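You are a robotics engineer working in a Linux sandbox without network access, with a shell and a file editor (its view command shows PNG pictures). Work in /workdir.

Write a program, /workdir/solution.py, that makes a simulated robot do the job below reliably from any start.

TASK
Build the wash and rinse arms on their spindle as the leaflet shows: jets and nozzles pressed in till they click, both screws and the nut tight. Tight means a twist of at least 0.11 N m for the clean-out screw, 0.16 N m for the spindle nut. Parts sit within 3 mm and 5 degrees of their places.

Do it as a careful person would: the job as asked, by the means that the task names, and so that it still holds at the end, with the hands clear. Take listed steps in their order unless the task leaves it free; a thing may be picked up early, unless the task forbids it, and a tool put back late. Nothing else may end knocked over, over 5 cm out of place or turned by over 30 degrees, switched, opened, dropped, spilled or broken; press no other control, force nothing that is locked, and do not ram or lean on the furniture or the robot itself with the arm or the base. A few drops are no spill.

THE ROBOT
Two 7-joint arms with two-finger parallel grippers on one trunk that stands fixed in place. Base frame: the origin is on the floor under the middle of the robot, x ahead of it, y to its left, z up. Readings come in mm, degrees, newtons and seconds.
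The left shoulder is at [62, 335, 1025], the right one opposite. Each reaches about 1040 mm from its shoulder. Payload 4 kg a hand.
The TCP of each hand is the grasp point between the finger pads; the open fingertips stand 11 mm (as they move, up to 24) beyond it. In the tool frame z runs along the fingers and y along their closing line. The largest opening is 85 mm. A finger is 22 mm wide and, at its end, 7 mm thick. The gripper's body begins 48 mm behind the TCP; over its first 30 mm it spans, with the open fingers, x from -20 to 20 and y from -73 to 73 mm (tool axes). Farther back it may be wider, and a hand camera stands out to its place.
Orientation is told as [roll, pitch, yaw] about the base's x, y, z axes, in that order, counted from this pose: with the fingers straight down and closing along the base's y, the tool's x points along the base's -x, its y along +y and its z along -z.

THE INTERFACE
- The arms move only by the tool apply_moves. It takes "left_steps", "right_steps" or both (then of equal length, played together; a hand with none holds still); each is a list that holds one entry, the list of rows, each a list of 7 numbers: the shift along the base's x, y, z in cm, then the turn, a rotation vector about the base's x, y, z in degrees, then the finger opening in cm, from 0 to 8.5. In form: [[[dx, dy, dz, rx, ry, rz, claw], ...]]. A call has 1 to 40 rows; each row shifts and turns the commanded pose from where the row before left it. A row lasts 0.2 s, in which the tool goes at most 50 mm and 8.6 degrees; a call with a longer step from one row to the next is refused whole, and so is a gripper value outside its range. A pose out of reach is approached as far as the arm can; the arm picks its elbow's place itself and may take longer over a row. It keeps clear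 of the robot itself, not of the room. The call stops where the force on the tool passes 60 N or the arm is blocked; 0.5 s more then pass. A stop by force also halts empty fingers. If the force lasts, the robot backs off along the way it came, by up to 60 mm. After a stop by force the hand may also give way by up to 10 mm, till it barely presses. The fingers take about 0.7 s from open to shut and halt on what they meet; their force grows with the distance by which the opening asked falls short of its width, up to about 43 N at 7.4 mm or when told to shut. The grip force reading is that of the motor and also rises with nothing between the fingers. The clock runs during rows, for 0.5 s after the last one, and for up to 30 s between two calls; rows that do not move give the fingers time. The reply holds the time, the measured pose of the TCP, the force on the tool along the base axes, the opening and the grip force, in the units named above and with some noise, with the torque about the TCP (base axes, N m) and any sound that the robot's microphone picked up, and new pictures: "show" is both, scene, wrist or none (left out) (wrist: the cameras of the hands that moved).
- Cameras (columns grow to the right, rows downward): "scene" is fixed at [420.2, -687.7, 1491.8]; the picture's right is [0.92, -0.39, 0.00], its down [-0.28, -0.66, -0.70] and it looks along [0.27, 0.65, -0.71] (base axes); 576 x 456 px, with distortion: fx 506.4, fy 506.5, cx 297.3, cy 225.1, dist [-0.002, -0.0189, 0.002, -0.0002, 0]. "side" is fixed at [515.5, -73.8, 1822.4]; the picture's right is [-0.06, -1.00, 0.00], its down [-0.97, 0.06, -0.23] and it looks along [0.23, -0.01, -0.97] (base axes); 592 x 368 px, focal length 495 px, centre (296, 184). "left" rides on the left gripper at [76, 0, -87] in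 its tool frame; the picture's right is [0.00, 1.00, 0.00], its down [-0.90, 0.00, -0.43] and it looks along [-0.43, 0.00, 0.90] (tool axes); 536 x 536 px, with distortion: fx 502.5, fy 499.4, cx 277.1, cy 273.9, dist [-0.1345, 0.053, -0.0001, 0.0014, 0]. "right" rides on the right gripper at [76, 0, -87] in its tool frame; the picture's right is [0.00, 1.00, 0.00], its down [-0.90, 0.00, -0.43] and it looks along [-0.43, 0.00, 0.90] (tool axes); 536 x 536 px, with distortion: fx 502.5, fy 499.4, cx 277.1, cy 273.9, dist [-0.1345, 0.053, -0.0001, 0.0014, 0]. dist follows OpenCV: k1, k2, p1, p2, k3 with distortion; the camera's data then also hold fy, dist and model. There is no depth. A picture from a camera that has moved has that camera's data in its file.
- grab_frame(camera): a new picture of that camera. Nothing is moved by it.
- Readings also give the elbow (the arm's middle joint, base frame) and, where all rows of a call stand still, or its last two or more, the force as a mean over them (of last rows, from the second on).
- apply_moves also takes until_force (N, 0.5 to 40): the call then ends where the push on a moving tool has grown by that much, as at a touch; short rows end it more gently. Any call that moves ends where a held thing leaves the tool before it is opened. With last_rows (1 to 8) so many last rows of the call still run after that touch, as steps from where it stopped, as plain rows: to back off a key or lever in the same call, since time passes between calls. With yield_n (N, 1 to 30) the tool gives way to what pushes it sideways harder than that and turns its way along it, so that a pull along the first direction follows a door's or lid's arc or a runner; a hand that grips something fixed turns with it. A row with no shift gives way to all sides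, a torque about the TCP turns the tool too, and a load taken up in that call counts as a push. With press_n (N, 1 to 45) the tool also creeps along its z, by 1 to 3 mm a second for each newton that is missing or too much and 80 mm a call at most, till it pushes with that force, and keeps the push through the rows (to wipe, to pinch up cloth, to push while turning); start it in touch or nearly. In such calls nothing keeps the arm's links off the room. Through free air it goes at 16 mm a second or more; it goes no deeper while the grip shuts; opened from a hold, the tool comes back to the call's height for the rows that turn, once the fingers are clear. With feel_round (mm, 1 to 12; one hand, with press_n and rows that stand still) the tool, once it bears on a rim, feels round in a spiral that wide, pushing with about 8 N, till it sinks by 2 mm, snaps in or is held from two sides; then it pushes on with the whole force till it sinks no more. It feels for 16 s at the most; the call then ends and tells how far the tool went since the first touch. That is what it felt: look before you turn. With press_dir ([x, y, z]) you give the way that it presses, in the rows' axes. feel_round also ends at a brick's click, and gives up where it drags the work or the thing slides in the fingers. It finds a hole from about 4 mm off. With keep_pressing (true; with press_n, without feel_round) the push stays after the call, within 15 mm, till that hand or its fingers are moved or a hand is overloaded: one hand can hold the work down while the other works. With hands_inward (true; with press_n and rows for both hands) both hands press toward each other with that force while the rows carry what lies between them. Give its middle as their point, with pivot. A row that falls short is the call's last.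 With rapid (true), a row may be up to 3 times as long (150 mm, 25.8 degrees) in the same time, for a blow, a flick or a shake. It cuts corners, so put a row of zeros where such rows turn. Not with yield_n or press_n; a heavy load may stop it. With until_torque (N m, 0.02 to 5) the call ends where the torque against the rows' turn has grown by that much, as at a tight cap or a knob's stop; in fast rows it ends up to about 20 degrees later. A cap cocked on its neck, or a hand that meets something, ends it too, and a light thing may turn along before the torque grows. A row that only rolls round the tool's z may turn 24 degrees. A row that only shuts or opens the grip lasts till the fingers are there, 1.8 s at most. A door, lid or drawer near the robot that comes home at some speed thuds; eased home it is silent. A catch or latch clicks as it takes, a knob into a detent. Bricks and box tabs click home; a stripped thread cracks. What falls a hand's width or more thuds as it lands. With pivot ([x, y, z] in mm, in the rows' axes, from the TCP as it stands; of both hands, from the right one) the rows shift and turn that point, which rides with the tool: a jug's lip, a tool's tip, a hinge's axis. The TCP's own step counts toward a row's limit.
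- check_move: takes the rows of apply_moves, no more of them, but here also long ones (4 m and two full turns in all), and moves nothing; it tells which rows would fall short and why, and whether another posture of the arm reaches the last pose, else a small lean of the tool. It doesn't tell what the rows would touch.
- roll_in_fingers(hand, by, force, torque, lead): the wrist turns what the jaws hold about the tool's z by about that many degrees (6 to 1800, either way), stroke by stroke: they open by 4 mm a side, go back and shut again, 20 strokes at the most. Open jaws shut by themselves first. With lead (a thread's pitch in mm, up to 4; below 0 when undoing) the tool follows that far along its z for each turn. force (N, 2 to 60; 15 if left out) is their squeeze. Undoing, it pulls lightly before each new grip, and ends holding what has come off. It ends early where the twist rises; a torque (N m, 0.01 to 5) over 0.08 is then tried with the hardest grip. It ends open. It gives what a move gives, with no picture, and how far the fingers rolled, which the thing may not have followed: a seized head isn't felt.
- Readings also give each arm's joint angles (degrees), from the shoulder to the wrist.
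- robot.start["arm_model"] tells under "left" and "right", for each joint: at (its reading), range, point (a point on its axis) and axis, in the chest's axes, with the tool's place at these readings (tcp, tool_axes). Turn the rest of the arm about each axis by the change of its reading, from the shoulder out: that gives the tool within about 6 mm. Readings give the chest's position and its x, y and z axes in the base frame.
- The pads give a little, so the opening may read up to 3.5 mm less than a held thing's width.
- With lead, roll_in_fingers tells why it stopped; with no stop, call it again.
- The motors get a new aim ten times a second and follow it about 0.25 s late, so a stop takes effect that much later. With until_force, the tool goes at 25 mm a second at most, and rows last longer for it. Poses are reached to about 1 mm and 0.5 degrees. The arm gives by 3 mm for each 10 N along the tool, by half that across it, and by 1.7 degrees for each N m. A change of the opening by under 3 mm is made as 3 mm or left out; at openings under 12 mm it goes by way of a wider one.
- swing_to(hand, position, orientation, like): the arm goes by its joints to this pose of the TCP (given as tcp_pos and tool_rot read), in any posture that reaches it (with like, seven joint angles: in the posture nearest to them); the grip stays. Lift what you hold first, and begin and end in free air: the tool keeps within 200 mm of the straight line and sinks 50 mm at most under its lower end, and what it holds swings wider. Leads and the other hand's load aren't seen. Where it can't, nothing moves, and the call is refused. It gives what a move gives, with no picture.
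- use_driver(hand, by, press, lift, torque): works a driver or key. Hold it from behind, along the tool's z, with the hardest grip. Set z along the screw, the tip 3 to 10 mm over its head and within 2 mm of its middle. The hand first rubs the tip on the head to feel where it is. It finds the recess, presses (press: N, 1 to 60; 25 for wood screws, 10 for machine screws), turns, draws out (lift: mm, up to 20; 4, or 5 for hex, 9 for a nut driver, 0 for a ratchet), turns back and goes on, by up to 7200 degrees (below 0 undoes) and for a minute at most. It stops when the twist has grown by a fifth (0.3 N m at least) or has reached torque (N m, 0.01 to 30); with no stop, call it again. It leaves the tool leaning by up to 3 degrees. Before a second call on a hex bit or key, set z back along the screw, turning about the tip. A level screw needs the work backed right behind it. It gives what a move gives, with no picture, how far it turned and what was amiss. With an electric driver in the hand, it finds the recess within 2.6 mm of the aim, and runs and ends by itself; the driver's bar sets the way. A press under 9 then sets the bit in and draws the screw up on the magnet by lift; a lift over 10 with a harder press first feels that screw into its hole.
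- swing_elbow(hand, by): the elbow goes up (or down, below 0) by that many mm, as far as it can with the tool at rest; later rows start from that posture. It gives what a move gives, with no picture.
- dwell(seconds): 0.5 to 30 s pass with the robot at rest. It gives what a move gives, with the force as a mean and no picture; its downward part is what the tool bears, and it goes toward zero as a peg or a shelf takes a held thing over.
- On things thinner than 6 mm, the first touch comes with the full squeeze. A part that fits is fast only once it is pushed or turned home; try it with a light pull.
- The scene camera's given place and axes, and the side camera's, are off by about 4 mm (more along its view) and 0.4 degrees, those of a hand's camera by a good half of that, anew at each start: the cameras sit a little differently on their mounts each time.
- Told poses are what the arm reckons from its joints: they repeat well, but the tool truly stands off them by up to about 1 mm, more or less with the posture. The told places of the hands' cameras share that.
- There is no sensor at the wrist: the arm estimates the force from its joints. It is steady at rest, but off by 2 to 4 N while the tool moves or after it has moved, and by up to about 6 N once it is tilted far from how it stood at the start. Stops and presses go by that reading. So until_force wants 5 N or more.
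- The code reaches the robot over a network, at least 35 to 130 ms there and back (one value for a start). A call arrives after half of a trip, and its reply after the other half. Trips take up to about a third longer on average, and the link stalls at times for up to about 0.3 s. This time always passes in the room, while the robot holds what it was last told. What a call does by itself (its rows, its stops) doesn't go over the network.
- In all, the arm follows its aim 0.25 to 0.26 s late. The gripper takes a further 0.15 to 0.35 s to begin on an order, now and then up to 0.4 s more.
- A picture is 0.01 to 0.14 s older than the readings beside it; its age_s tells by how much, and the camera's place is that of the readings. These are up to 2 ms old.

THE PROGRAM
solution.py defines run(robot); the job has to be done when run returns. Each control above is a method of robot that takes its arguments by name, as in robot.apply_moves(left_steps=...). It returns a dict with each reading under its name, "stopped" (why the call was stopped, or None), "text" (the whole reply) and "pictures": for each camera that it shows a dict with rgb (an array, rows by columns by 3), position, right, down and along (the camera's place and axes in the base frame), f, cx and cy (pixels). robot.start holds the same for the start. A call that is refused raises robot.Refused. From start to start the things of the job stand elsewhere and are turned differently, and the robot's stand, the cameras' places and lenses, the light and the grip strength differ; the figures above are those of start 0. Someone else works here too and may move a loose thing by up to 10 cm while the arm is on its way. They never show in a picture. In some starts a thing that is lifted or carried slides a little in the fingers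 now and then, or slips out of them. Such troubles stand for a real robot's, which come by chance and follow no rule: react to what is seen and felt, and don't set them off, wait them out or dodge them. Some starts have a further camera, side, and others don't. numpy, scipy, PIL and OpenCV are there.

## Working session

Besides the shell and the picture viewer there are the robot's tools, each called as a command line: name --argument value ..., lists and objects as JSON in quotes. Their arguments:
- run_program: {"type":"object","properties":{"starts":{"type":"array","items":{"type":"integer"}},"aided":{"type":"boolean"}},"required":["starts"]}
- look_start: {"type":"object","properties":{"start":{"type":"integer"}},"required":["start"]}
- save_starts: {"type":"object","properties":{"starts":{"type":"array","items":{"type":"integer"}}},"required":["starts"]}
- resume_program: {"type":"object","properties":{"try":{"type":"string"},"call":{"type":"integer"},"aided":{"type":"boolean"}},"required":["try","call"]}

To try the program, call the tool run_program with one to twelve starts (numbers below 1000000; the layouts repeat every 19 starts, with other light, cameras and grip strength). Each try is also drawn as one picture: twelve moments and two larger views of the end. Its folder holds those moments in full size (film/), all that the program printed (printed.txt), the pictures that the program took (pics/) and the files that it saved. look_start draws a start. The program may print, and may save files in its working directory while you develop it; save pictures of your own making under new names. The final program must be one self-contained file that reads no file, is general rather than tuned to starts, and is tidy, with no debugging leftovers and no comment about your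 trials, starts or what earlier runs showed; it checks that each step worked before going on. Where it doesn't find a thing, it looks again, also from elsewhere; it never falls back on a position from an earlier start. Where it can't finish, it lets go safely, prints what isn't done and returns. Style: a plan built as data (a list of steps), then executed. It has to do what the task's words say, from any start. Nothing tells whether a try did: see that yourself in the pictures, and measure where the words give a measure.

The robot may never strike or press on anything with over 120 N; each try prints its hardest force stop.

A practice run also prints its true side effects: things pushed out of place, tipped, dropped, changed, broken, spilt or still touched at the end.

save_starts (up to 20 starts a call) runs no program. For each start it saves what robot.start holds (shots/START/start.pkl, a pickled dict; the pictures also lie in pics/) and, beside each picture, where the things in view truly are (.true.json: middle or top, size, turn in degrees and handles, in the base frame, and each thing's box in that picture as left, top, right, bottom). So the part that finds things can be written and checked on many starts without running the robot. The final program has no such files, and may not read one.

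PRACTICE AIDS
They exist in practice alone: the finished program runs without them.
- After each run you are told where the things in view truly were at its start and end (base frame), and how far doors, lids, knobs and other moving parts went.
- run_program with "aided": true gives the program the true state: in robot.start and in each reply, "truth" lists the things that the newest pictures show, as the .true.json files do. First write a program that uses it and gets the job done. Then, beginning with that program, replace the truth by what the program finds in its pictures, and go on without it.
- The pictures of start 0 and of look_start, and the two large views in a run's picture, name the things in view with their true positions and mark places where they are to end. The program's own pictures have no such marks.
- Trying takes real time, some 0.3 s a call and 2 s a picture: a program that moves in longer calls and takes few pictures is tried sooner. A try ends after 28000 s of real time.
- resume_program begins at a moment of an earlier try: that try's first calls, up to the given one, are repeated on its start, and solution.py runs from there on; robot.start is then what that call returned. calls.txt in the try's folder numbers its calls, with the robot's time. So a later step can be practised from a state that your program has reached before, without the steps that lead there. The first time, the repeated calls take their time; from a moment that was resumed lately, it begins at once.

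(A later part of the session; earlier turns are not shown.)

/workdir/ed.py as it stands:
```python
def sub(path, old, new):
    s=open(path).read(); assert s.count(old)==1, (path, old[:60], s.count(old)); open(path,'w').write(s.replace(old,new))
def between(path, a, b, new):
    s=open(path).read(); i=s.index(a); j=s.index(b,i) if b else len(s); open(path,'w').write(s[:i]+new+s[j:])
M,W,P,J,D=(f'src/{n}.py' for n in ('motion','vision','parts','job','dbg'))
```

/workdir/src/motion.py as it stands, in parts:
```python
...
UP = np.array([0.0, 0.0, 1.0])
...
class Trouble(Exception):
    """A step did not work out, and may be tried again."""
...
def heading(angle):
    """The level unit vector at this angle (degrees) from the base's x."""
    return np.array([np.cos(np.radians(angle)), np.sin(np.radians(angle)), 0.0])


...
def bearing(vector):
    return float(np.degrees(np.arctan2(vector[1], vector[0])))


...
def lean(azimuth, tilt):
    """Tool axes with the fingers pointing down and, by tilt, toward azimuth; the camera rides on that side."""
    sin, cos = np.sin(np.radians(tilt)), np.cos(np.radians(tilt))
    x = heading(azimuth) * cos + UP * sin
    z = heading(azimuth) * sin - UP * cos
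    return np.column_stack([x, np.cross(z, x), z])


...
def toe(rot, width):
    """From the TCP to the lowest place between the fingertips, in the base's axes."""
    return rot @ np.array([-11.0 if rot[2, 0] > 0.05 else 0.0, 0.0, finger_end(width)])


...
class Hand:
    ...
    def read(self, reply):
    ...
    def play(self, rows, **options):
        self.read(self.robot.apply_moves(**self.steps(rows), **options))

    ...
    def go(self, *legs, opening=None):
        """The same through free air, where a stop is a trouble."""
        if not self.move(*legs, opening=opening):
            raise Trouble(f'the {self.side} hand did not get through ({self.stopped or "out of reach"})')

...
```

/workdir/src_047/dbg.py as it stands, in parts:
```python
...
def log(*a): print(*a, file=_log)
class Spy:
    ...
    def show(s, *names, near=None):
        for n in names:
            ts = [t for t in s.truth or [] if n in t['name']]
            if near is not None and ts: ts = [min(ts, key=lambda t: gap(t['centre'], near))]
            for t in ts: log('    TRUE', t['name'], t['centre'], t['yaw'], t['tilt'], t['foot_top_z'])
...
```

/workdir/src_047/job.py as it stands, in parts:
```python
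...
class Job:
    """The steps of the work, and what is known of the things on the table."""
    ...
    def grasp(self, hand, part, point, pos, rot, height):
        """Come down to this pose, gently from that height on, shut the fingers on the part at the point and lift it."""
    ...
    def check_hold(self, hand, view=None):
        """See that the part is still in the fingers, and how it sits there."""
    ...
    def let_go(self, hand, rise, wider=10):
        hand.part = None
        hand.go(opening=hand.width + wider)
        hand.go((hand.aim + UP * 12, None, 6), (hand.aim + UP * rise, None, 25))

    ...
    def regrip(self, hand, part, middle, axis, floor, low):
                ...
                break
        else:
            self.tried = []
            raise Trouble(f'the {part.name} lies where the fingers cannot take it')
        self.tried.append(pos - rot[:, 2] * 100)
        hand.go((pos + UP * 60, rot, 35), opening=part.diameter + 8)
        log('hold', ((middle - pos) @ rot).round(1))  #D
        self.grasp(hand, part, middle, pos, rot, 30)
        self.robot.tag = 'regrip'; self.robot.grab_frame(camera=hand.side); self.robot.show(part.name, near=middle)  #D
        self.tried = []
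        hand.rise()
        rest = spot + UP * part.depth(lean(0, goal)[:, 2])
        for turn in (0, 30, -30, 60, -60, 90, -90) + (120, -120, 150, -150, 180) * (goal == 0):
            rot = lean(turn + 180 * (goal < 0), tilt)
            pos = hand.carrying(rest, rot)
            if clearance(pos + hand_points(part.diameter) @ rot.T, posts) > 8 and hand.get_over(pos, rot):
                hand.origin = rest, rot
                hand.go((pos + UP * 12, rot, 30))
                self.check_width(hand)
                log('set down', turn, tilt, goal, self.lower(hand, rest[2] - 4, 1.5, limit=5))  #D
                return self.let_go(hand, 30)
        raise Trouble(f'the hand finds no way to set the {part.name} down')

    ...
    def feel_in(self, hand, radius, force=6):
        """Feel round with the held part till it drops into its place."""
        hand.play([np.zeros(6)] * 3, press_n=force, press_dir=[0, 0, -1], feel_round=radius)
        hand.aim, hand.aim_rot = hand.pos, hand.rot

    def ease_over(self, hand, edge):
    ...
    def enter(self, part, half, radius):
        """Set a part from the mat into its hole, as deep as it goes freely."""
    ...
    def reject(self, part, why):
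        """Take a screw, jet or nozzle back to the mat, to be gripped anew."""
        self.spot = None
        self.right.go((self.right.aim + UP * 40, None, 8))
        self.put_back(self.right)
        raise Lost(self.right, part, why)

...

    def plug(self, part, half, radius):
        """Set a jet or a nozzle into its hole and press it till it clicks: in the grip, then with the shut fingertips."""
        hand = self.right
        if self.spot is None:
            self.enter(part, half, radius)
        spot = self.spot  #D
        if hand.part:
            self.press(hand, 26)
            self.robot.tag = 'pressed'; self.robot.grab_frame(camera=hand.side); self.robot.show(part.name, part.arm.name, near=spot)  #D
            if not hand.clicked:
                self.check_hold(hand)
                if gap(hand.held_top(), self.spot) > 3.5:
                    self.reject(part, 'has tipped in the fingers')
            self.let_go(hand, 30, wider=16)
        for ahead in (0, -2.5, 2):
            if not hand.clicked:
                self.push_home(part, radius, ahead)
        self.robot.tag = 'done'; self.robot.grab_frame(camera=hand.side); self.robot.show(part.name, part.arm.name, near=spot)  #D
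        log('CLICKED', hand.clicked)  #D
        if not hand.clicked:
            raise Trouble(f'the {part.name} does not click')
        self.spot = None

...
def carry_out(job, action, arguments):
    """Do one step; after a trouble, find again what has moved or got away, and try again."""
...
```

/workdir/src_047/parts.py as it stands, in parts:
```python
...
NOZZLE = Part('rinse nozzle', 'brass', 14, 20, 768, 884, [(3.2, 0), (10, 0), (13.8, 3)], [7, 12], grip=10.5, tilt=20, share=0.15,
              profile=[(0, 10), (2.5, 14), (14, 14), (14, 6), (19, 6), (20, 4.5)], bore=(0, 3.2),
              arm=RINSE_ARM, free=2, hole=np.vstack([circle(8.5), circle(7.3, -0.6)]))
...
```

View /workdir/v/m.png

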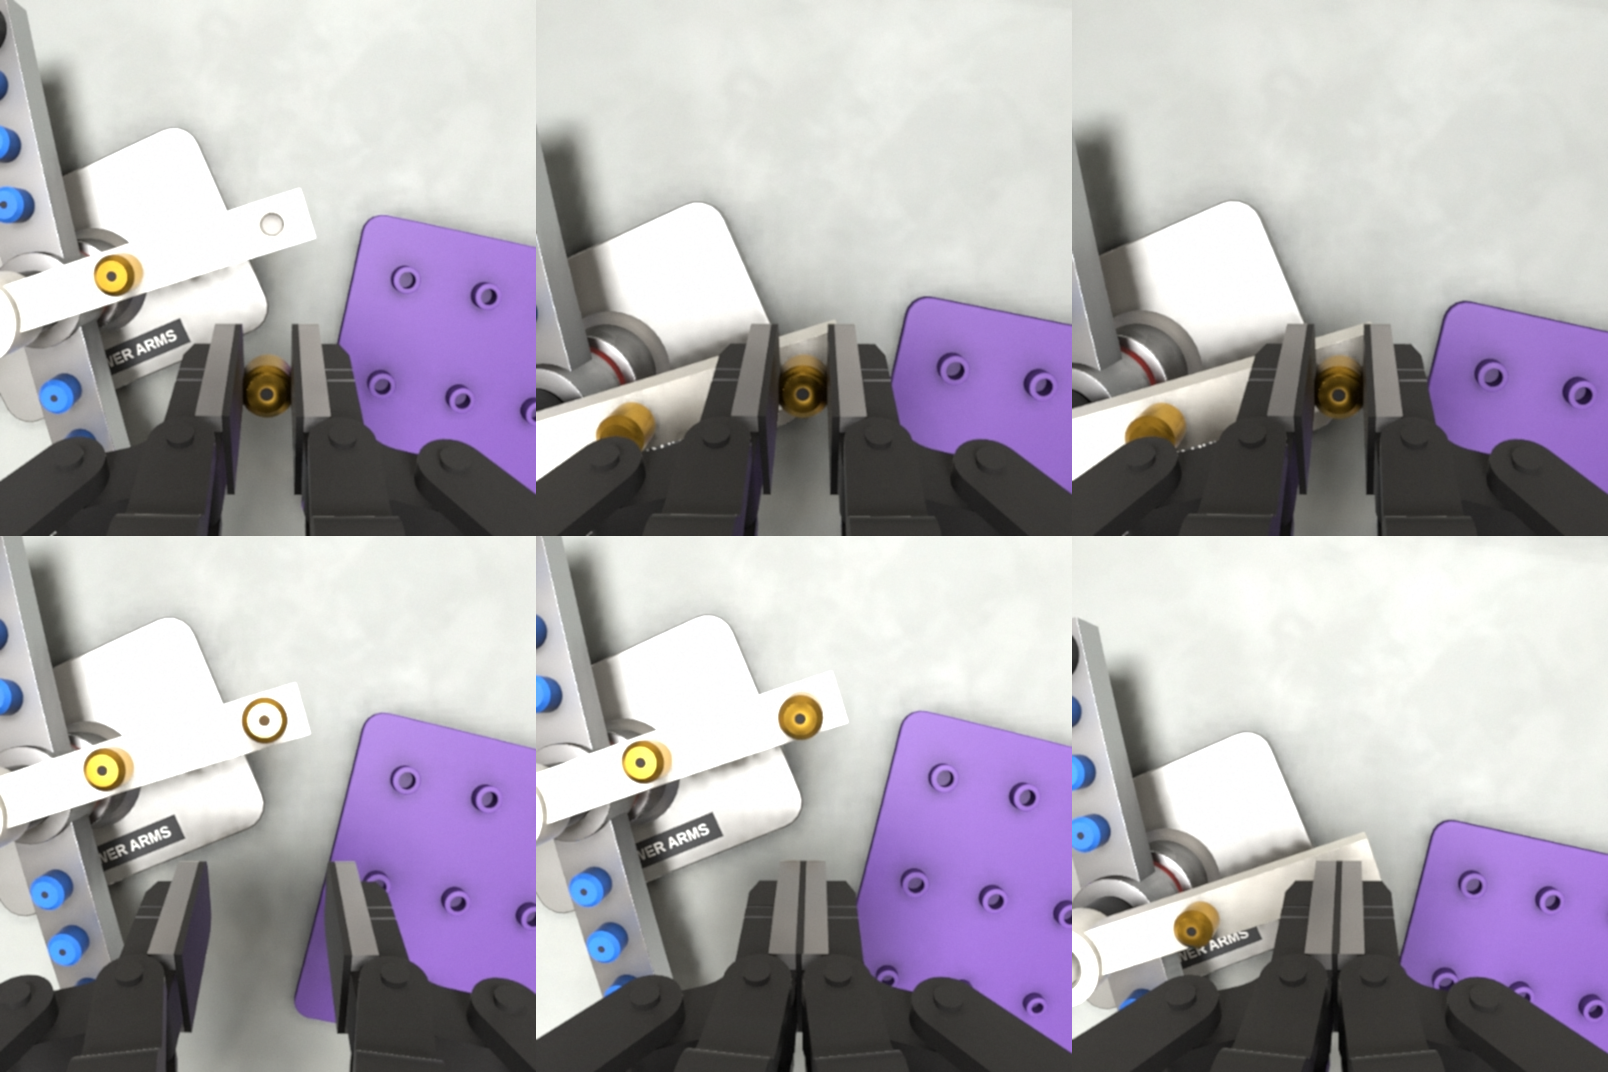

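```bash
cd /workdir && cat src/motion.py; sed -n 255,290p src/job.py; grep -n "^NOZZLE\|^JET\|^SCREW" -A4 src/parts.py; cat src/dbg.py; cat build.py
```

```text
"""Build the wash and rinse arms on their spindle.

The left hand stacks the rings, the arms and the nut; the right hand fits the screws, jets and nozzles and turns
the arms to where it needs them. Everything is located in the hands' cameras. PLAN, at the end, lists the steps.
Lengths are in mm, angles in degrees, forces in newtons and torques in N m.
"""
import contextlib

import cv2
import numpy as np
from scipy.spatial.transform import Rotation

UP = np.array([0.0, 0.0, 1.0])
FINGERS_DOWN = np.diag([-1.0, 1.0, -1.0])
EASY_POSTURE = [0, 30, 0, 90, 0, 30, 0]
WRIST = 309.5          # from the TCP back to the wrist
SHORTEST_SPAN, LONGEST_SPAN = 280, 720     # from the shoulder to the wrist
CAMERA = np.array([76.0, 0, -87])
ATTEMPTS = 6
CRUISE = 990           # with the TCP this high, hand and load clear the spindle


class Trouble(Exception):
    """A step did not work out, and may be tried again."""


class Moved(Trouble):
    """The stand, or something on it, is not where it was last seen."""


class Lost(Trouble):
    """A loose part is neither in the fingers nor standing ready."""

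    def __init__(self, hand, part, what):
        super().__init__(f'the {part.name} {what}')
        hand.part = None
        if part.outline is None and not hand.astray:
            hand.astray = part


class Failure(Exception):
    """A step did not work out, and another attempt would not help."""


# ---------------------------------------------------------------- geometry

def heading(angle):
    """The level unit vector at this angle (degrees) from the base's x."""
    return np.array([np.cos(np.radians(angle)), np.sin(np.radians(angle)), 0.0])


def unit(vectors):
    return vectors / np.maximum(np.linalg.norm(vectors, axis=-1, keepdims=True), 1e-9)


def grid(xs, ys, zs=(0.0,)):
    return np.stack(np.meshgrid(xs, ys, zs), axis=-1).reshape(-1, 3)


def bearing(vector):
    return float(np.degrees(np.arctan2(vector[1], vector[0])))


def wrap(angle, period=360.0):
    return (angle + period / 2) % period - period / 2


def at_height(point, z):
    return np.array([point[0], point[1], z], float)


def gap(a, b):
    """The level distance of two points."""
    return float(np.hypot(a[0] - b[0], a[1] - b[1]))


def lean(azimuth, tilt):
    """Tool axes with the fingers pointing down and, by tilt, toward azimuth; the camera rides on that side."""
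    sin, cos = np.sin(np.radians(tilt)), np.cos(np.radians(tilt))
    x = heading(azimuth) * cos + UP * sin
    z = heading(azimuth) * sin - UP * cos
    return np.column_stack([x, np.cross(z, x), z])


def finger_end(width):
    """How far the fingertips stand beyond the TCP at this opening."""
    return float(np.interp(width, [0, 15, 24, 30, 44, 60, 72, 85], [24.3, 24.7, 24.5, 24.0, 22.4, 19.1, 15.8, 11.1]))


def toe(rot, width):
    """From the TCP to the lowest place between the fingertips, in the base's axes."""
    return rot @ np.array([-11.0 if rot[2, 0] > 0.05 else 0.0, 0.0, finger_end(width)])


def hand_points(width):
    """Points on a hand that opens to 4 mm a side over this width, up to its wrist, in the tool's axes."""
    end = finger_end(width)
    fingers = [grid([-half, 0, half], np.outer([-1, 1], [width / 2 + 1, width / 2 + 4 + thick]).ravel(), [end - back])
               for back, half, thick in ((0, 10, 7), (1.5, 11, 7), (10, 11, 8), (22, 11, 10), (35, 14, 17), (50, 18, 30))]
    return np.vstack([*fingers, grid([-20, 20], [-60, -30, 0, 30, 60], [-48, -78]), grid([-42, 0, 42], [-42, 0, 42], [-100, -150, -210]),
                      grid([-60, 0, 60], [-60, 0, 60], [-260, -310, -360]), CAMERA + grid([-24, 24], [-24, 0, 24], [-24, 12])])


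def clearance(points, posts):
    """How far each set of points stays clear of posts, which are rows of x, y, top and radius."""
    aside = np.linalg.norm(points[..., None, :2] - posts[:, :2], axis=-1) - posts[:, 3]
    return np.maximum(aside, points[..., None, 2] - posts[:, 2]).min(axis=(-2, -1))


# ---------------------------------------------------------------- the hands

class Hand:
    """One arm: moves through waypoints, keeps track of the commanded pose and of what it holds."""

    def __init__(self, robot, side):
        self.robot, self.side = robot, side
        self.shoulder = np.array(robot.start['chest position']) + [62, 335 if side == 'left' else -335, 0]
        self.clicked = False
        self.part, self.hold = None, np.zeros(3)    # what it holds, and where that part's top is in the tool's axes
        self.read(robot.start)
        self.aim, self.aim_rot = self.pos, self.rot
        self.opening = self.width
        self.camera_shift = np.zeros(3)
        self.origin = self.pos, self.rot            # where it took the last part, and in which pose
        self.others, self.seats = [], []            # where more of that kind stand, and where parts have stood
        self.astray, self.ready = None, None        # a part that got away, and its top's place once it stands again

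    def read(self, reply):
        self.reply = reply
        self.pos = np.array(reply[self.side + '_tcp_pos'], float)
        turn = Rotation.from_euler('xyz', reply[self.side + '_tool_rot'], degrees=True)
        self.rot = turn.as_matrix() @ FINGERS_DOWN
        self.force = np.array(reply[self.side + '_ft_force'], float)
        self.width = reply[self.side + '_grip_width']
        self.stopped = reply.get('stopped')
        self.short = 'out of reach' in reply['text']
        self.listen(reply)
        if self.part and 'left the tool' in (self.stopped or ''):
            self.aim, self.aim_rot = self.pos, self.rot
            raise Lost(self, self.part, 'has slipped out of the fingers')

    def listen(self, reply):
        self.clicked |= any('snap' in line or 'click' in line for line in reply['text'].splitlines() if 'heard' in line)

    def call(self, control, **arguments):
        """Use one of the robot's own routines; it leaves the commanded pose where the tool is."""
        self.read(getattr(self.robot, control)(hand=self.side, **arguments))
        self.aim, self.aim_rot = self.pos, self.rot

    def swing(self, pos, rot):
        angles = Rotation.from_matrix(rot @ FINGERS_DOWN).as_euler('xyz', degrees=True)
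        self.call('swing_to', position=pos.tolist(), orientation=angles.tolist(), like=EASY_POSTURE)

    def steps(self, rows):
        claw = float(np.clip(self.opening, 0, 85)) / 10
        return {self.side + '_steps': [[[*(float(v) / 10 for v in row[:3]), *(float(v) for v in row[3:]), claw] for row in rows]]}

    def play(self, rows, **options):
        self.read(self.robot.apply_moves(**self.steps(rows), **options))

    def get_over(self, pos, rot):
        """Swing to high over a pose. True if the arm can come down to it from there."""
        if not self.reaches(pos, rot):
            return False
        try:
            self.swing(self.within_reach(at_height(pos, CRUISE), rot), rot)
        except self.robot.Refused as refusal:
            log('REFUSED', refusal)  #D
            return False
        text = self.robot.check_move(**self.steps([[*(pos + UP * 60 - self.aim), 0, 0, 0], [0, 0, -60, 0, 0, 0]]))['text']
        log('CHECK', self.reply[self.side + '_joint angles'], text[:300].replace('\n', '|'))  #D
        return 'every row is in reach' in text

    def move(self, *legs, opening=None, **options):
        """Go through legs of (TCP place, tool axes or None, mm a row). True if it came to the end."""
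        if opening is not None:
            self.opening = opening
        rows, pos, rot = [], self.aim, self.aim_rot
        for goal, goal_rot, step in legs:
            goal_rot = rot if goal_rot is None else goal_rot
            shift, turn = goal - pos, Rotation.from_matrix(goal_rot @ rot.T).as_rotvec(degrees=True)
            count = int(max(1, np.ceil(np.linalg.norm(shift) / step), np.ceil(np.linalg.norm(turn) / 8.4)))
            rows += [np.concatenate([shift, turn]) / count] * count
            pos, rot = goal, goal_rot
        rows = rows or [np.zeros(6)]
        while rows:
            batch, rows = rows[:40], rows[40:]
            self.play(batch, **options)
            if self.stopped or self.short:
                self.aim, self.aim_rot = self.pos, self.rot
                return False
        loaded = np.abs(self.force).max() > 7
        if np.linalg.norm(self.pos - pos) > 2.5 and not loaded:     # the arm may still be on its way
            self.play([np.zeros(6)])
        miss = self.pos - pos
        twist = Rotation.from_matrix(self.rot @ rot.T).as_rotvec()
        trust = 0.0 if loaded else 0.3 if np.linalg.norm(miss) < 2.5 else 1.0
        self.aim, self.aim_rot = pos + trust * miss, Rotation.from_rotvec(trust * twist).as_matrix() @ rot
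        return True

    def go(self, *legs, opening=None):
        """The same through free air, where a stop is a trouble."""
        if not self.move(*legs, opening=opening):
            raise Trouble(f'the {self.side} hand did not get through ({self.stopped or "out of reach"})')

    def span(self, pos, rot):
        """The distance from the shoulder to the wrist in this pose."""
        return np.linalg.norm(pos - rot[:, 2] * WRIST - self.shoulder, axis=-1)

    def reaches(self, pos, rot):
        return (self.span(pos, rot) > SHORTEST_SPAN) & (self.span(pos, rot) < LONGEST_SPAN)

    def within_reach(self, pos, rot):
        """This place, shifted toward the shoulder or away from it as far as need be."""
        while not self.reaches(pos, rot):
            pos = pos + 4 * np.sign(500 - self.span(pos, rot)) * heading(bearing(pos - rot[:, 2] * WRIST - self.shoulder))
        return pos

    def travel(self, pos, rot, opening=None, height=CRUISE):
        """Go up, across at a height that clears what is on the way, and down."""
        if opening not in (None, self.opening) and self.aim[2] < 830:
            self.go((at_height(self.aim, 850), None, 25))
        legs = []
        if gap(self.aim, pos) > 60:
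            if self.aim[2] < height:
                legs.append((self.within_reach(at_height(self.aim, height), self.aim_rot), None, 40))
            legs.append((self.within_reach(at_height(pos, max(pos[2], height)), rot), rot, 45))
        self.go(*legs, (pos, rot, 35), opening=opening)

    def rise(self):
        if self.aim[2] < CRUISE - 5:
            self.go((self.aim + UP * min(50, CRUISE - self.aim[2]), None, 25), (self.within_reach(at_height(self.aim, CRUISE), self.aim_rot), None, 35))

    def settle(self, pos, rot, tolerance):
        """Go to a pose and mend what is left of the miss."""
        self.go((pos, rot, 6))
        for _ in range(3):
            if gap(self.pos, pos) <= tolerance:
                break
            self.aim = self.aim + 0.5 * (self.pos - self.aim)
            self.go((pos, rot, 6))

    def look(self):
        """Take a picture, after a still row that brings the hand to rest and gives its pose."""
        self.move()
        reply = self.robot.grab_frame(camera=self.side)
        self.listen(reply)
        return View(reply['pictures'][self.side], self)

    def held_top(self):
        """Where the middle of the held part's top is."""
        return self.pos + self.rot @ self.hold

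    def carrying(self, top, rot=None):
        """The TCP's place that has the held part's top there."""
        return top - (self.aim_rot if rot is None else rot) @ self.hold


        raise Trouble(f'the {part.name} is not to be found')

    def surroundings(self, hand, stray):
        """Look over the hand's mat. Gives what stands there as posts, and a bare spot on the table."""
        self.park(hand)
        self.robot.tag = 'around'  #D
        view = hand.look()
        posts = hand.seats + self.built()
        for part in KITS[hand.side]:
            posts += [[*place, part.diameter / 2] for place, _, _ in view.search(part, part.top, on_mat=True) if gap(place, stray) > 14]
        places = grid(np.arange(570, 800, 10), self.rest[hand][1] + np.arange(-200, 201, 10), [TABLE])
        discs = places[:, None] + np.vstack([circle(size, count=16)[:, :3] for size in (20, 50, 80)])
        bare = (view.in_sight(discs) & view.tinted('pale', discs)).mean(axis=1)
        return posts, places[np.argmax(bare - np.linalg.norm(places - self.rest[hand], axis=1) / 2000)]

    def regrip(self, hand, part, middle, axis, floor, low):
        """Take a part as it lies and set it down on the bare table, upright if one turn of the hand can do that."""
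        posts, spot = self.surroundings(hand, middle)
        posts = np.array(posts + low)
        shapes = [(part, middle, axis, 0)]
        if abs(axis[2]) < 0.1:      # a lying part can be taken end to end as well, like a disc on its edge
            disc = Part(part.name, part.tint, part.height, 4, 0, 0, [(part.height, 0)], [0])
            shapes.append((disc, middle + axis * (part.height / 2 - part.middle), np.cross(UP, axis), 4))
        ways = sorted(((cost + extra, shape, point, *way) for shape, point, direction, extra in shapes
                       for cost, *way in regrips(hand, shape, point, direction, floor, posts)), key=lambda way: way[0])
        log('ways', len(ways), spot, [(round(w[0], 1), w[1].diameter, round(bearing(w[4][:, 2])), round(np.degrees(np.arccos(-w[4][2, 2])) * np.sign(w[4][2, 0])), round(w[5]), w[6]) for w in ways[:5]])  #D
        for _, part, middle, pos, rot, tilt, goal in ways[:60]:
            if not any(gap(pos - rot[:, 2] * 100, other) < 12 for other in self.tried) and hand.get_over(pos, rot):
                break
        else:
            self.tried = []
            raise Trouble(f'the {part.name} lies where the fingers cannot take it')
        self.tried.append(pos - rot[:, 2] * 100)
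        hand.go((pos + UP * 60, rot, 35), opening=part.diameter + 8)
        log('hold', ((middle - pos) @ rot).round(1))  #D
        self.grasp(hand, part, middle, pos, rot, 30)
99:SCREW = Part('clean-out screw', 'black', 26, 33, 781, 843, [(24, 0), (26, 1.5)], [8, 18], grip=14, tilt=15, share=0.9, clear=0.2,
100-             profile=[(0, 24), (1.5, 26), (24, 26), (24, 14), (32, 14), (33, 12)],
101-             arm=WASH_ARM, free=7, hole=np.vstack([circle(16.5), circle(14.5, -1)]), pitch=2.0)
102:JET = Part('wash jet', 'blue', 16, 21, 769, 834, [(3.2, 0), (12, 0), (16, 2)], [8, 13], grip=9.5, tilt=25, clear=0.27,
103-           profile=[(0, 12), (2, 16), (13, 16), (13, 9), (19.5, 9), (21, 6.5)], bore=(0, 3.2),
104-           arm=WASH_ARM, free=9, hole=np.vstack([circle(11.5), circle(9.5, -1)]))
105:NOZZLE = Part('rinse nozzle', 'brass', 14, 20, 768, 884, [(3.2, 0), (10, 0), (13.8, 3)], [7, 12], grip=10.5, tilt=20, share=0.15,
106-              profile=[(0, 10), (2.5, 14), (14, 14), (14, 6), (19, 6), (20, 4.5)], bore=(0, 3.2),
107-              arm=RINSE_ARM, free=2, hole=np.vstack([circle(8.5), circle(7.3, -0.6)]))
108-
109-KITS = {'left': (THRUST_WASHER, BUSH, WASH_ARM, SPACER, RINSE_ARM, TOP_WASHER, NUT), 'right': (SCREW, JET, NOZZLE)}


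# ---- development only
import pickle, time, json
_log = open('log.txt', 'w', buffering=1)
def log(*a): print(*a, file=_log)
class Spy:
    def __init__(s, robot):
        s._r = robot; s.start = robot.start; s.Refused = robot.Refused; s.n = 0; s.tag = ''; s.t0 = time.time(); s.truth = robot.start.get('truth'); s.last = robot.start; s.known = {}
        s.note(s.truth)
    def note(s, truth):
        for t in truth or []: s.known[t['name']] = t
    def __getattr__(s, name):
        def f(**kw):
            r = getattr(s._r, name)(**kw); s.n += 1
            if r.get('truth') is not None: s.truth = r['truth']; s.note(s.truth)
            if name != 'grab_frame' and name != 'check_move': s.last = r
            sides = [kw['hand']] if 'hand' in kw else [k[:-6] for k in kw if k.endswith('_steps')]
            opt = {k: (np.round(v, 1).tolist() if not isinstance(v, (str, float, int)) else v) for k, v in kw.items() if not k.endswith('_steps') and k not in ('hand', 'show', 'like')}
            rows = [len(kw[k][0]) for k in kw if k.endswith('_steps')]
            skip = ('joint angles', 'elbow', 'chest', 'tcp_pos', 'tool_rot', 'ft_force', 'torque:', 'grip_width', 'gripper_force', 'clock', 'joints allow', 'mean force', 'stopped', 'stops so far')
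            if name not in ('grab_frame', 'check_move'):
                for h in sides:
                    log(f" {s.n} {h[0]} {name[:4] if name != 'apply_moves' else rows[0]} {opt or ''} {r[h+'_tcp_pos']} {r[h+'_tool_rot']} F{r[h+'_ft_force']} Tz{r[h+'_torque'][2]} w{r[h+'_grip_width']} t{r['clock']}/{time.time()-s.t0:.0f}",
                          '|'.join(l[:120] for l in r['text'].split('\n') if not any(k in l[:32] for k in skip)), ('STOP ' + r['stopped'][-70:][:50] if 'as much as was asked' not in r['stopped'] else 'TOUCH') if r['stopped'] else '')
            for cam, p in (r.get('pictures') or {}).items():
                q = dict(p); q['png'] = cv2.imencode('.png', q.pop('rgb')[..., ::-1])[1].tobytes()
                q['state'] = {k: v for k, v in s.last.items() if k not in ('pictures', 'truth', 'arm_model')}; q['truth'] = r.get('truth'); q['cam'] = cam
                pickle.dump(q, open(f'p{s.n:03d}_{cam[0]}_{s.tag}.pkl', 'wb'))
            return r
        return f
    def show(s, *names, near=None):
        for n in names:
            ts = [t for t in s.truth or [] if n in t['name']]
            if near is not None and ts: ts = [min(ts, key=lambda t: gap(t['centre'], near))]
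            for t in ts: log('    TRUE', t['name'], t['centre'], t['yaw'], t['tilt'], t['foot_top_z'])
    def restore(s, job):
        job.spindle, job.plate = np.array(STATE['spindle']), STATE['plate']
        job.angles = {a: STATE['angles'][a.name] for a in (WASH_ARM, RINSE_ARM) if a.name in STATE['angles']}
        for h, d in zip((job.left, job.right), STATE['hands']):
            h.aim, h.aim_rot, h.camera_shift, h.hold = (np.array(d[k]) for k in ('aim', 'aim_rot', 'camera_shift', 'hold'))
            h.opening = d['opening']; h.part = next((p for p in globals().values() if isinstance(p, Part) and p.name == d['part']), None)
        s.n = STATE['n']
        job.steadied, job.spot = STATE.get('steadied', False), None if STATE.get('spot') is None else np.array(STATE['spot'])
        for h, d in zip((job.left, job.right), STATE['hands']):
            h.clicked = d.get('clicked', False); h.origin = tuple(np.array(o) for o in d['origin']) if d.get('origin') else h.origin; h.others = [np.array(o) for o in d.get('others', [])]; h.seats = [o for o in d.get('seats', []) if len(o) == 4]; h.astray = next((p for p in globals().values() if isinstance(p, Part) and p.name == d.get('astray')), None)
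    def save(s, job, label, **extra):
        state = dict(n=s.n, steadied=job.steadied, spot=None if job.spot is None else job.spot.tolist(), spindle=None if job.spindle is None else job.spindle.tolist(), plate=job.plate, angles={a.name: float(v) for a, v in job.angles.items()},
                     hands=[dict({k: getattr(h, k).tolist() for k in ('aim', 'aim_rot', 'camera_shift', 'hold')}, opening=float(h.opening), clicked=bool(h.clicked), origin=h.origin and [o.tolist() for o in h.origin], part=h.part and h.part.name, others=[o.tolist() for o in h.others], seats=np.array(h.seats).tolist(), astray=h.astray and h.astray.name) for h in (job.left, job.right)],
                     **{k: np.array(v).tolist() for k, v in extra.items()})
        json.dump(state, open(f'state{label}.json', 'w'))
    def skip(s, job, number, name):
        fresh = s.start['clock'] < 1
        if (number < FIRST and not fresh) or number > LAST + 1: return True
        if number == FIRST and STATE and not fresh: s.restore(job)
        s.save(job, f'{number:02d}')
        log(f'=== {number} {name} call {s.n} t={s.last["clock"]}')
        return number > LAST
"""python build.py dev [first last [run]] | final"""
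import sys,json,re
src=lambda n: open(f'src/{n}.py').read()
body=src('motion')+src('vision')+src('parts')
if sys.argv[1]=='dev':
    first,last=(int(a) for a in sys.argv[2:4]) if len(sys.argv)>2 else (0,99)
    state=json.load(open(f'runs/{sys.argv[4]}/state{first:02d}.json')) if len(sys.argv)>4 else None
    text=body+f'FIRST, LAST, STATE = {first}, {last}, {state!r}\n'+src('dbg')+src('job')
    if state: print('resume at call',state['n'])
elif sys.argv[1]=='exp':
    state=json.load(open(f'runs/{sys.argv[3]}/state{sys.argv[4]}.json')) if len(sys.argv)>3 else None
    text=body+f'FIRST, LAST, STATE = 0, 99, {state!r}\n'+src('dbg')+src('job')+'\n'+src(sys.argv[2])+'''

def run(robot):
    robot = Spy(robot); job = Job(robot); STATE and robot.restore(job); experiment(robot, job)
'''
    if state: print('resume at call',state['n'])
else:
    text=''.join(l for l in (body+src('job')).splitlines(True) if not l.rstrip().endswith('#D'))
compile(text,'solution.py','exec'); open('solution.py','w').write(text)
```

```bash
cd /workdir && cat > clk.py <<'E'
import glob,re,collections
C=collections.Counter()
for f in sorted(glob.glob('runs/04[2-9]_*/log.txt')):
    L=open(f).read().split('\n'); name=None; seq=[]; stop=''
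    for i,l in enumerate(L):
        if l.startswith('==='): name='nozzle' if 'nozzle' in l else 'jet' if 'jet' in l else None; seq=[]
        if not name: continue
        if l.startswith('entered'): seq=['E']
        if l.startswith('felt'):
            seq.append('F'+('s' if 'STOP' in L[i-1] or 'TOUCH' in L[i-1] else ''))
        if l.startswith('stands'): seq.append('tip')
        if l.startswith('pressed'):
            n=0;j=i-1
            while re.match(r' \d+ r (1|25) ',L[j]): n+=1;j-=1
            seq.append(('Y' if 'True' in l else 'n')+('' if n else '0'))
        if l.startswith('CLICKED'): C[name,' '.join(seq)]+=1
for k,v in sorted(C.items()): print(k,v)
E
python clk.py; grep -h "feel_round': 2" runs/048_*/log.txt | cut -c150-330 | sort | uniq -c | sort -rn | head -8; grep -n "735 r 3" runs/049_start1/log.txt | cut -c100-500
```

```text
('jet', 'E Fs Y0') 6
('jet', 'E Fs n0 tip Y') 17
('jet', 'E Y') 220
('jet', 'E Y0') 8
('jet', 'E n tip Y') 10
('nozzle', 'E F Y') 111
('nozzle', 'E F Y0') 2
('nozzle', 'E F n tip Y') 56
('nozzle', 'E F n tip n tip Y') 1
('nozzle', 'E Fs n0 tip Y') 1
('nozzle', 'E Fs n0 tip n tip n tip n') 1
('nozzle', 'E Fs n0 tip n tip n tip n tip n tip n tip n') 1
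('nozzle', 'E Fs n0 tip n tip n tip n tip n tip n tip n tip n tip n tip n') 1
      1 989 the right tool went since the first touch: [-0.4, 0.0, -6.3] 
      1 98 the right tool went since the first touch: [-1.0, -0.4, -5.9] 
      1 843 the right tool went since the first touch: [0.5, 0.2, -4.3] 
      1 842 the right tool went since the first touch: [-1.0, -0.2, -5.6] 
      1 814 the right tool went since the first touch: [0.2, -0.1, -3.6] 
      1 73 the right tool went since the first touch: [-0.1, -0.5, -4.0] 
      1 721 the right tool went since the first touch: [0.5, 0.5, -6.6] 
      1 72 the right tool went since the first touch: [-0.5, 0.0, -7.2] 
 20.7, -167.5] F[-0.2, 3.1, 1.7] Tz-0.09 w13.9 t1217.7/1950 the right tool went since the first touch: [-0.6, -0.1, -5.4] STOP  or is held from two sides; the commanded pose is 
```

```bash
cd /workdir && cp -r src src_050 && python - <<'E'
from ed import *
sub(J, """        self.robot.tag = 'regrip'; self.robot.grab_frame(camera=hand.side); self.robot.show(part.name, near=middle)  #D
        self.tried = []
""", """        self.robot.tag = 'regrip'; self.robot.grab_frame(camera=hand.side); self.robot.show(part.name, near=middle)  #D
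""")
sub(J, """                hand.origin = rest, rot
""", """                hand.origin, self.tried = (rest, rot), []
""")
sub(J, """        hand.play([np.zeros(6)] * 3, press_n=force, press_dir=[0, 0, -1], feel_round=radius)
        hand.aim, hand.aim_rot = hand.pos, hand.rot
""", """        hand.play([np.zeros(6)] * 3, press_n=force, press_dir=[0, 0, -1], feel_round=radius)
        hand.aim, hand.aim_rot, hand.stopped = hand.pos, hand.rot, None
""")
sub(J, """    def plug(self, part, half, radius):
""", """    def withdraw(self, part):
        \"\"\"Draw a jet or a nozzle out of its hole again.\"\"\"
        hand = self.right
        origin, azimuth, top = hand.origin, bearing(hand.rot[:, 0]), self.spot + UP * 3
        rot = lean(azimuth, part.tilt)
        hand.go(opening=part.diameter + 10)
        self.grasp(hand, part, top, top - UP * part.grip - heading(azimuth) * 1.5 - toe(rot, part.diameter), rot, part.grip + 12)
        hand.origin = origin
        self.check_hold(hand)

    def plug(self, part, half, radius):
""")
sub(J, """            raise Trouble(f'the {part.name} does not click')
""", """            self.withdraw(part)
            self.reject(part, 'does not click')
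""")
E
cat > src/e11.py <<'E'
def experiment(robot, job):
    hand = job.right
    job.enter(NOZZLE, 1, 112)
    if hand.clicked: log('clicked already'); return
    job.let_go(hand, 30, wider=16)
    real = job.press
    job.press = lambda hand, most: real(hand, 4)
    try:
        job.plug(NOZZLE, 1, 112)
    except Trouble as t:
        log('TROUBLE', t)
    job.press = real
    carry_out(job, Job.plug, (NOZZLE, 1, 112))
    robot.show('nozzle', 'rinse arm')
E
ls runs | grep 048; for r in runs/048_*; do echo $r $(grep -c TROUBLE $r/log.txt) $(grep "^pressed" $r/log.txt | tail -7 | awk '{print $2}' | tr '\n' ' '); done
```

```text
048_start332
048_start333
048_start334
048_start335
048_start336
048_start337
048_start338
048_start339
048_start340
048_start341
048_start342
048_start343
runs/048_start332 1 False True False True False True True
runs/048_start333 0 True True True True True False True
runs/048_start334 0 True False True True True True True
runs/048_start335 0 True True False True True True True
runs/048_start336 3 True True True True False True True
runs/048_start337 3 False True True True True False True
runs/048_start338 1 True True True True False True True
runs/048_start339 0 True False True False True True True
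runs/048_start340 1 True True True True True False True
runs/048_start341 0 False True False True False True True
runs/048_start342 1 True True True True True True True
runs/048_start343 0 True True False True False True True
```

```bash
cd /workdir && python - <<'E'
from ed import *
sub(J, """        rot = lean(azimuth, part.tilt)
        hand.go(opening=part.diameter + 10)
""", """        rot, self.spot = lean(azimuth, part.tilt), None
        hand.go(opening=part.diameter + 10)
""")
E
python build.py exp e11 048_start333 26
```

```text
resume at call 575
```

resume_program --try "048_start333" --call 575 --aided true

```text
start 333: the program ran to its end; ended at 1168 s after 139 calls; force stops 0; side effects: wash arms rinse is still touched; picture: runs/051_start333/film.png
truly, at the start (base frame, mm): spindle stand middle [717.0, -100.0, 820.0], turned -79.0 degrees; thrust washer middle [713.0, 376.0, 752.0], turned -113.0 degrees; bearing bush middle [690.0, 322.0, 765.0], turned -113.0 degrees; wash arm middle [810.0, 212.0, 764.0], turned -113.0 degrees; arm spacer middle [669.0, 273.0, 759.0], turned -113.0 degrees; rinse arm middle [742.0, 241.0, 760.0], turned -113.0 degrees; top washer middle [647.0, 223.0, 752.0], turned -113.0 degrees; clean-out screw middle [790.0, -420.0, 765.0], turned -90.0 degrees; clean-out screw middle [725.0, -420.0, 765.0], turned -90.0 degrees; wash jet middle [790.0, -265.0, 759.0], turned -90.0 degrees; wash jet middle [790.0, -315.0, 759.0], turned -90.0 degrees; wash jet middle [790.0, -365.0, 759.0], turned -90.0 degrees; wash jet middle [725.0, -265.0, 759.0], turned -90.0 degrees; wash jet middle [725.0, -315.0, 759.0], turned -90.0 degrees; wash jet middle [725.0, -365.0, 759.0], turned -90.0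 degrees; rinse nozzle middle [660.0, -265.0, 758.0], turned -90.0 degrees
truly, at the end (base frame, mm): spindle stand middle [717.0, -100.0, 820.0], turned -79.0 degrees; thrust washer middle [717.0, -100.0, 790.0], turned -172.0 degrees; bearing bush middle [717.0, -100.0, 812.0], turned 169.0 degrees; wash arm middle [717.0, -100.0, 811.0], turned 17.0 degrees; arm spacer middle [717.0, -100.0, 840.0], turned -151.0 degrees; rinse arm middle [718.0, -100.0, 863.0], turned -63.0 degrees; top washer middle [647.0, 223.0, 752.0], turned -113.0 degrees; clean-out screw middle [597.0, -137.0, 827.0], turned -86.0 degrees; clean-out screw middle [838.0, -63.0, 827.0], turned 104.0 degrees; wash jet middle [813.0, -71.0, 824.0], turned 111.0 degrees; wash jet middle [786.0, -79.0, 824.0], turned 110.0 degrees; wash jet middle [675.0, -113.0, 824.0], turned -70.0 degrees; wash jet middle [759.0, -87.0, 824.0], turned 110.0 degrees; wash jet middle [648.0, -121.0, 824.0], turned -72.0 degrees; wash jet middle [622.0, -129.0, 824.0], turned -60.0 degrees; rinse nozzle middle [668.0, 0.0, 879.0], turned 103.0 degrees
```

```bash
cd /workdir && grep -v "^ [0-9]* [rl] " runs/051_start333/log.txt | cut -c1-170; grep -n "withdraw" src/job.py
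```

```text
find rinse nozzle [([659.6, -314.4], 0, 0.6)]
near [ 659.43 -314.58  768.  ] 0.0 0.55 1.0
    TRUE rinse nozzle [668.0, 1.0, 872.0] 103.0 1 [862.0, 882.0]
slid [ 1.6 -0.   5. ] -0.03
held rinse nozzle shift [-0.16 -0.24  0.  ] 0.44 [ 659.6 -314.9  812.6]
    TRUE rinse nozzle [668.0, 1.0, 872.0] 103.0 1 [862.0, 882.0]
slid [1.4 0.2 4.4] -0.04
held rinse nozzle shift [-0.22  0.63  0.  ] 0.45 [ 726.1 -207.5  921.8]
    TRUE rinse nozzle [668.0, 1.0, 872.0] 103.0 1 [862.0, 882.0]
hole [716.5 -99.5 875. ] -244.1 0.49 [ 765.22 -200.14  872.  ] [-0.3  0.   0. ] 0.4
    TRUE rinse arm [717.0, -100.0, 863.0] -64.0 2 [847.0, 880.0]
miss [ 0.19 -0.11 23.  ]
entered 0.8 [ 0.9  0.  17.1] [-0.9 -2.1  6.9]
    TRUE rinse nozzle [668.0, 0.0, 876.0] 103.0 1 [866.0, 886.0]
    TRUE rinse arm [718.0, -100.0, 863.0] -64.0 0 [850.0, 876.0]
felt -3.7 [ 1.1 -0.3 12.6] [-2.3 -0.4  8.4]
stands [0.4 1.1 2. ] 0.71 [ 766.1 -199.9  886. ]
    TRUE rinse nozzle [669.0, 0.0, 874.0] 103.0 1 [864.0, 884.0]
pressed False [0.  0.4 8. ] [ 0.5 -0.8  4.6]
stands [ 0.2 -0.1  2. ] 0.7 [ 766.2 -200.   886. ]
    TRUE rinse nozzle [669.0, 0.0, 874.0] 103.0 0 [864.0, 884.0]
pressed False [-1.9  0.6  9.3] [ 1.  -0.6  4.7]
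stands [-0.1  0.3  2. ] 0.7 [ 766.1 -199.7  886. ]
    TRUE rinse nozzle [669.0, 0.0, 874.0] 103.0 0 [864.0, 884.0]
pressed False [-0.2 -0.1  7.4] [ 0.7 -1.1  4.7]
    TRUE rinse nozzle [669.0, 0.0, 874.0] 103.0 0 [864.0, 884.0]
    TRUE rinse arm [718.0, -100.0, 863.0] -64.0 0 [850.0, 876.0]
CLICKED False
slid [1.8 0.2 5.2] 0.02
held rinse nozzle shift [-0.59  0.63  0.  ] 0.39 [ 765.6 -199.   932.3]
    TRUE rinse nozzle [668.0, 1.0, 872.0] 103.0 1 [862.0, 882.0]
TROUBLE the rinse nozzle does not click
locate rinse nozzle [ 661. -314.  753.] [ 659.6 -315.5  759.4] [-0.03 -0.04 -1.  ] 0.57
    TRUE rinse nozzle [668.0, 0.0, 874.0] 103.0 0 [864.0, 884.0]
bar [719.  -98.6 875. ] -243.9 0.34
bar [718.8 -98.6 875. ] -243.9 0.35
near [ 659.26 -315.1   768.  ] 0.0 0.56 1.0
    TRUE rinse nozzle [670.0, 1.0, 873.0] 102.0 0 [863.0, 884.0]
slid [ 1.5 -0.   4.4] -0.03
held rinse nozzle shift [0.   0.64 0.  ] 0.43 [ 659.2 -314.9  813.2]
    TRUE rinse nozzle [670.0, 1.0, 873.0] 102.0 0 [863.0, 884.0]
slid [1.3 0.4 4.6] -0.05
held rinse nozzle shift [ 0.11 -0.74  0.  ] 0.44 [ 727.2 -208.   922.2]
    TRUE rinse nozzle [670.0, 1.0, 874.0] 102.0 0 [863.0, 884.0]
hole [ 717.2 -100.   875. ] -244.6 0.5 [ 765.04 -200.96  872.  ] [-0.2  0.2  0. ] 0.42
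    TRUE rinse arm [718.0, -100.0, 863.0] -65.0 1 [849.0, 877.0]
miss [ 0.04  0.04 23.2 ]
entered 1.5 [ 0.3 -0.4 17.8] [-0.1 -0.4  4.6]
    TRUE rinse nozzle [669.0, 0.0, 876.0] 103.0 1 [865.0, 886.0]
    TRUE rinse arm [718.0, -100.0, 863.0] -64.0 0 [850.0, 875.0]
felt -3.2 [ 0.5 -0.6 13.1] [-1.4  1.2  8. ]
pressed False [-1.6  1.8 27.6] [-0.1  0.7 -7.1]
    TRUE rinse nozzle [669.0, 0.0, 880.0] 102.0 3 [869.0, 890.0]
    TRUE rinse arm [718.0, -100.0, 863.0] -64.0 2 [846.0, 880.0]
slid [1.5 0.4 5.2] 0.06
held rinse nozzle shift [-1.77  0.53  0.  ] 0.34 [ 763.8 -201.4  877.3]
    TRUE rinse nozzle [669.0, 0.0, 880.0] 102.0 3 [869.0, 890.0]
stands [-0.4  2.1  2. ] 0.72 [ 765.1 -199.8  886. ]
    TRUE rinse nozzle [669.0, 1.0, 874.0] 102.0 0 [864.0, 885.0]
pressed True [-3.2 -0.4  3.5] [ 0.   0.2 -3.5]
    TRUE rinse nozzle [668.0, 0.0, 879.0] 103.0 3 [869.0, 890.0]
    TRUE rinse arm [718.0, -100.0, 863.0] -63.0 2 [847.0, 880.0]
CLICKED True
    TRUE rinse nozzle [668.0, 0.0, 879.0] 103.0 3 [869.0, 890.0]
    TRUE rinse arm [718.0, -100.0, 863.0] -63.0 2 [847.0, 880.0]
543:    def withdraw(self, part):
573:            self.withdraw(part)
```

```bash
cd /workdir && cp -r src src_051 && python build.py final && wc -l solution.py && python -m pyflakes solution.py 2>&1 | head; grep -n "log(\|\.tag\|\.show(\|open(\|truth\|pickle\|#D" solution.py; cp solution.py final_052.py; grep -n "#" solution.py | cut -c1-170
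```

```text
1339 solution.py
python3.13: No module named pyflakes
296:        self.tones = np.log(self.rgb + 25)
425:        change = cv2.GaussianBlur(self.tones - np.log(ground * shade + 25), (0, 0), 0.7)
16:WRIST = 309.5          # from the TCP back to the wrist
17:SHORTEST_SPAN, LONGEST_SPAN = 280, 720     # from the shoulder to the wrist
20:CRUISE = 990           # with the TCP this high, hand and load clear the spindle
45:# ---------------------------------------------------------------- geometry
110:# ---------------------------------------------------------------- the hands
119:        self.part, self.hold = None, np.zeros(3)    # what it holds, and where that part's top is in the tool's axes
124:        self.origin = self.pos, self.rot            # where it took the last part, and in which pose
125:        self.others, self.seats = [], []            # where more of that kind stand, and where parts have stood
126:        self.astray, self.ready = None, None        # a part that got away, and its top's place once it stands again
191:        if np.linalg.norm(self.pos - pos) > 2.5 and not loaded:     # the arm may still be on its way
257:# ---------------------------------------------------------------- seeing
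259:# Hue and its spread, least and most saturation, darkest and lightest value (the table's is 1).
416:        shown = cv2.morphologyEx(shown * 1.0, cv2.MORPH_CLOSE, cv2.getStructuringElement(cv2.MORPH_ELLIPSE, (7, 7)))   # over glints
475:# ---------------------------------------------------------------- the kit
585:# ---------------------------------------------------------------- standing a part up
629:# ---------------------------------------------------------------- the job
639:        self.angles = {}        # for each arm on the spindle, where its first half points
640:        self.steadied = False   # whether the left hand holds the rinse arm on the spindle
641:        self.tried = []         # the grips that have failed on a part that got away
642:        self.shortfall = 0.0    # how much farther to push an arm, after pushes that did not reach it
643:        self.spot = None        # once a screw, jet or nozzle stands in its hole, where its top belongs
645:    # ---- looking about
686:            if self.angles and not found:       # the arms may hide its boss
745:    # ---- taking and holding
810:    # ---- a part that got away
879:        if abs(axis[2]) < 0.1:      # a lying part can be taken end to end as well, like a disc on its edge
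905:    # ---- rings and arms
983:    # ---- turning the arms
1036:    # ---- screws, jets and nozzles
1080:        if short > 4 or part.free < 4:      # a short way in cannot be told from standing on the rim
1096:        down = -UP - hand.rot[:, 2] * [0.5, 0.5, 0]     # a leaning hand creeps forward under load
1213:    # ---- the nut
1296:    *plugging(JET, 1, (44,)),       # last, to rock the arm level again after the pushes on its other half
```

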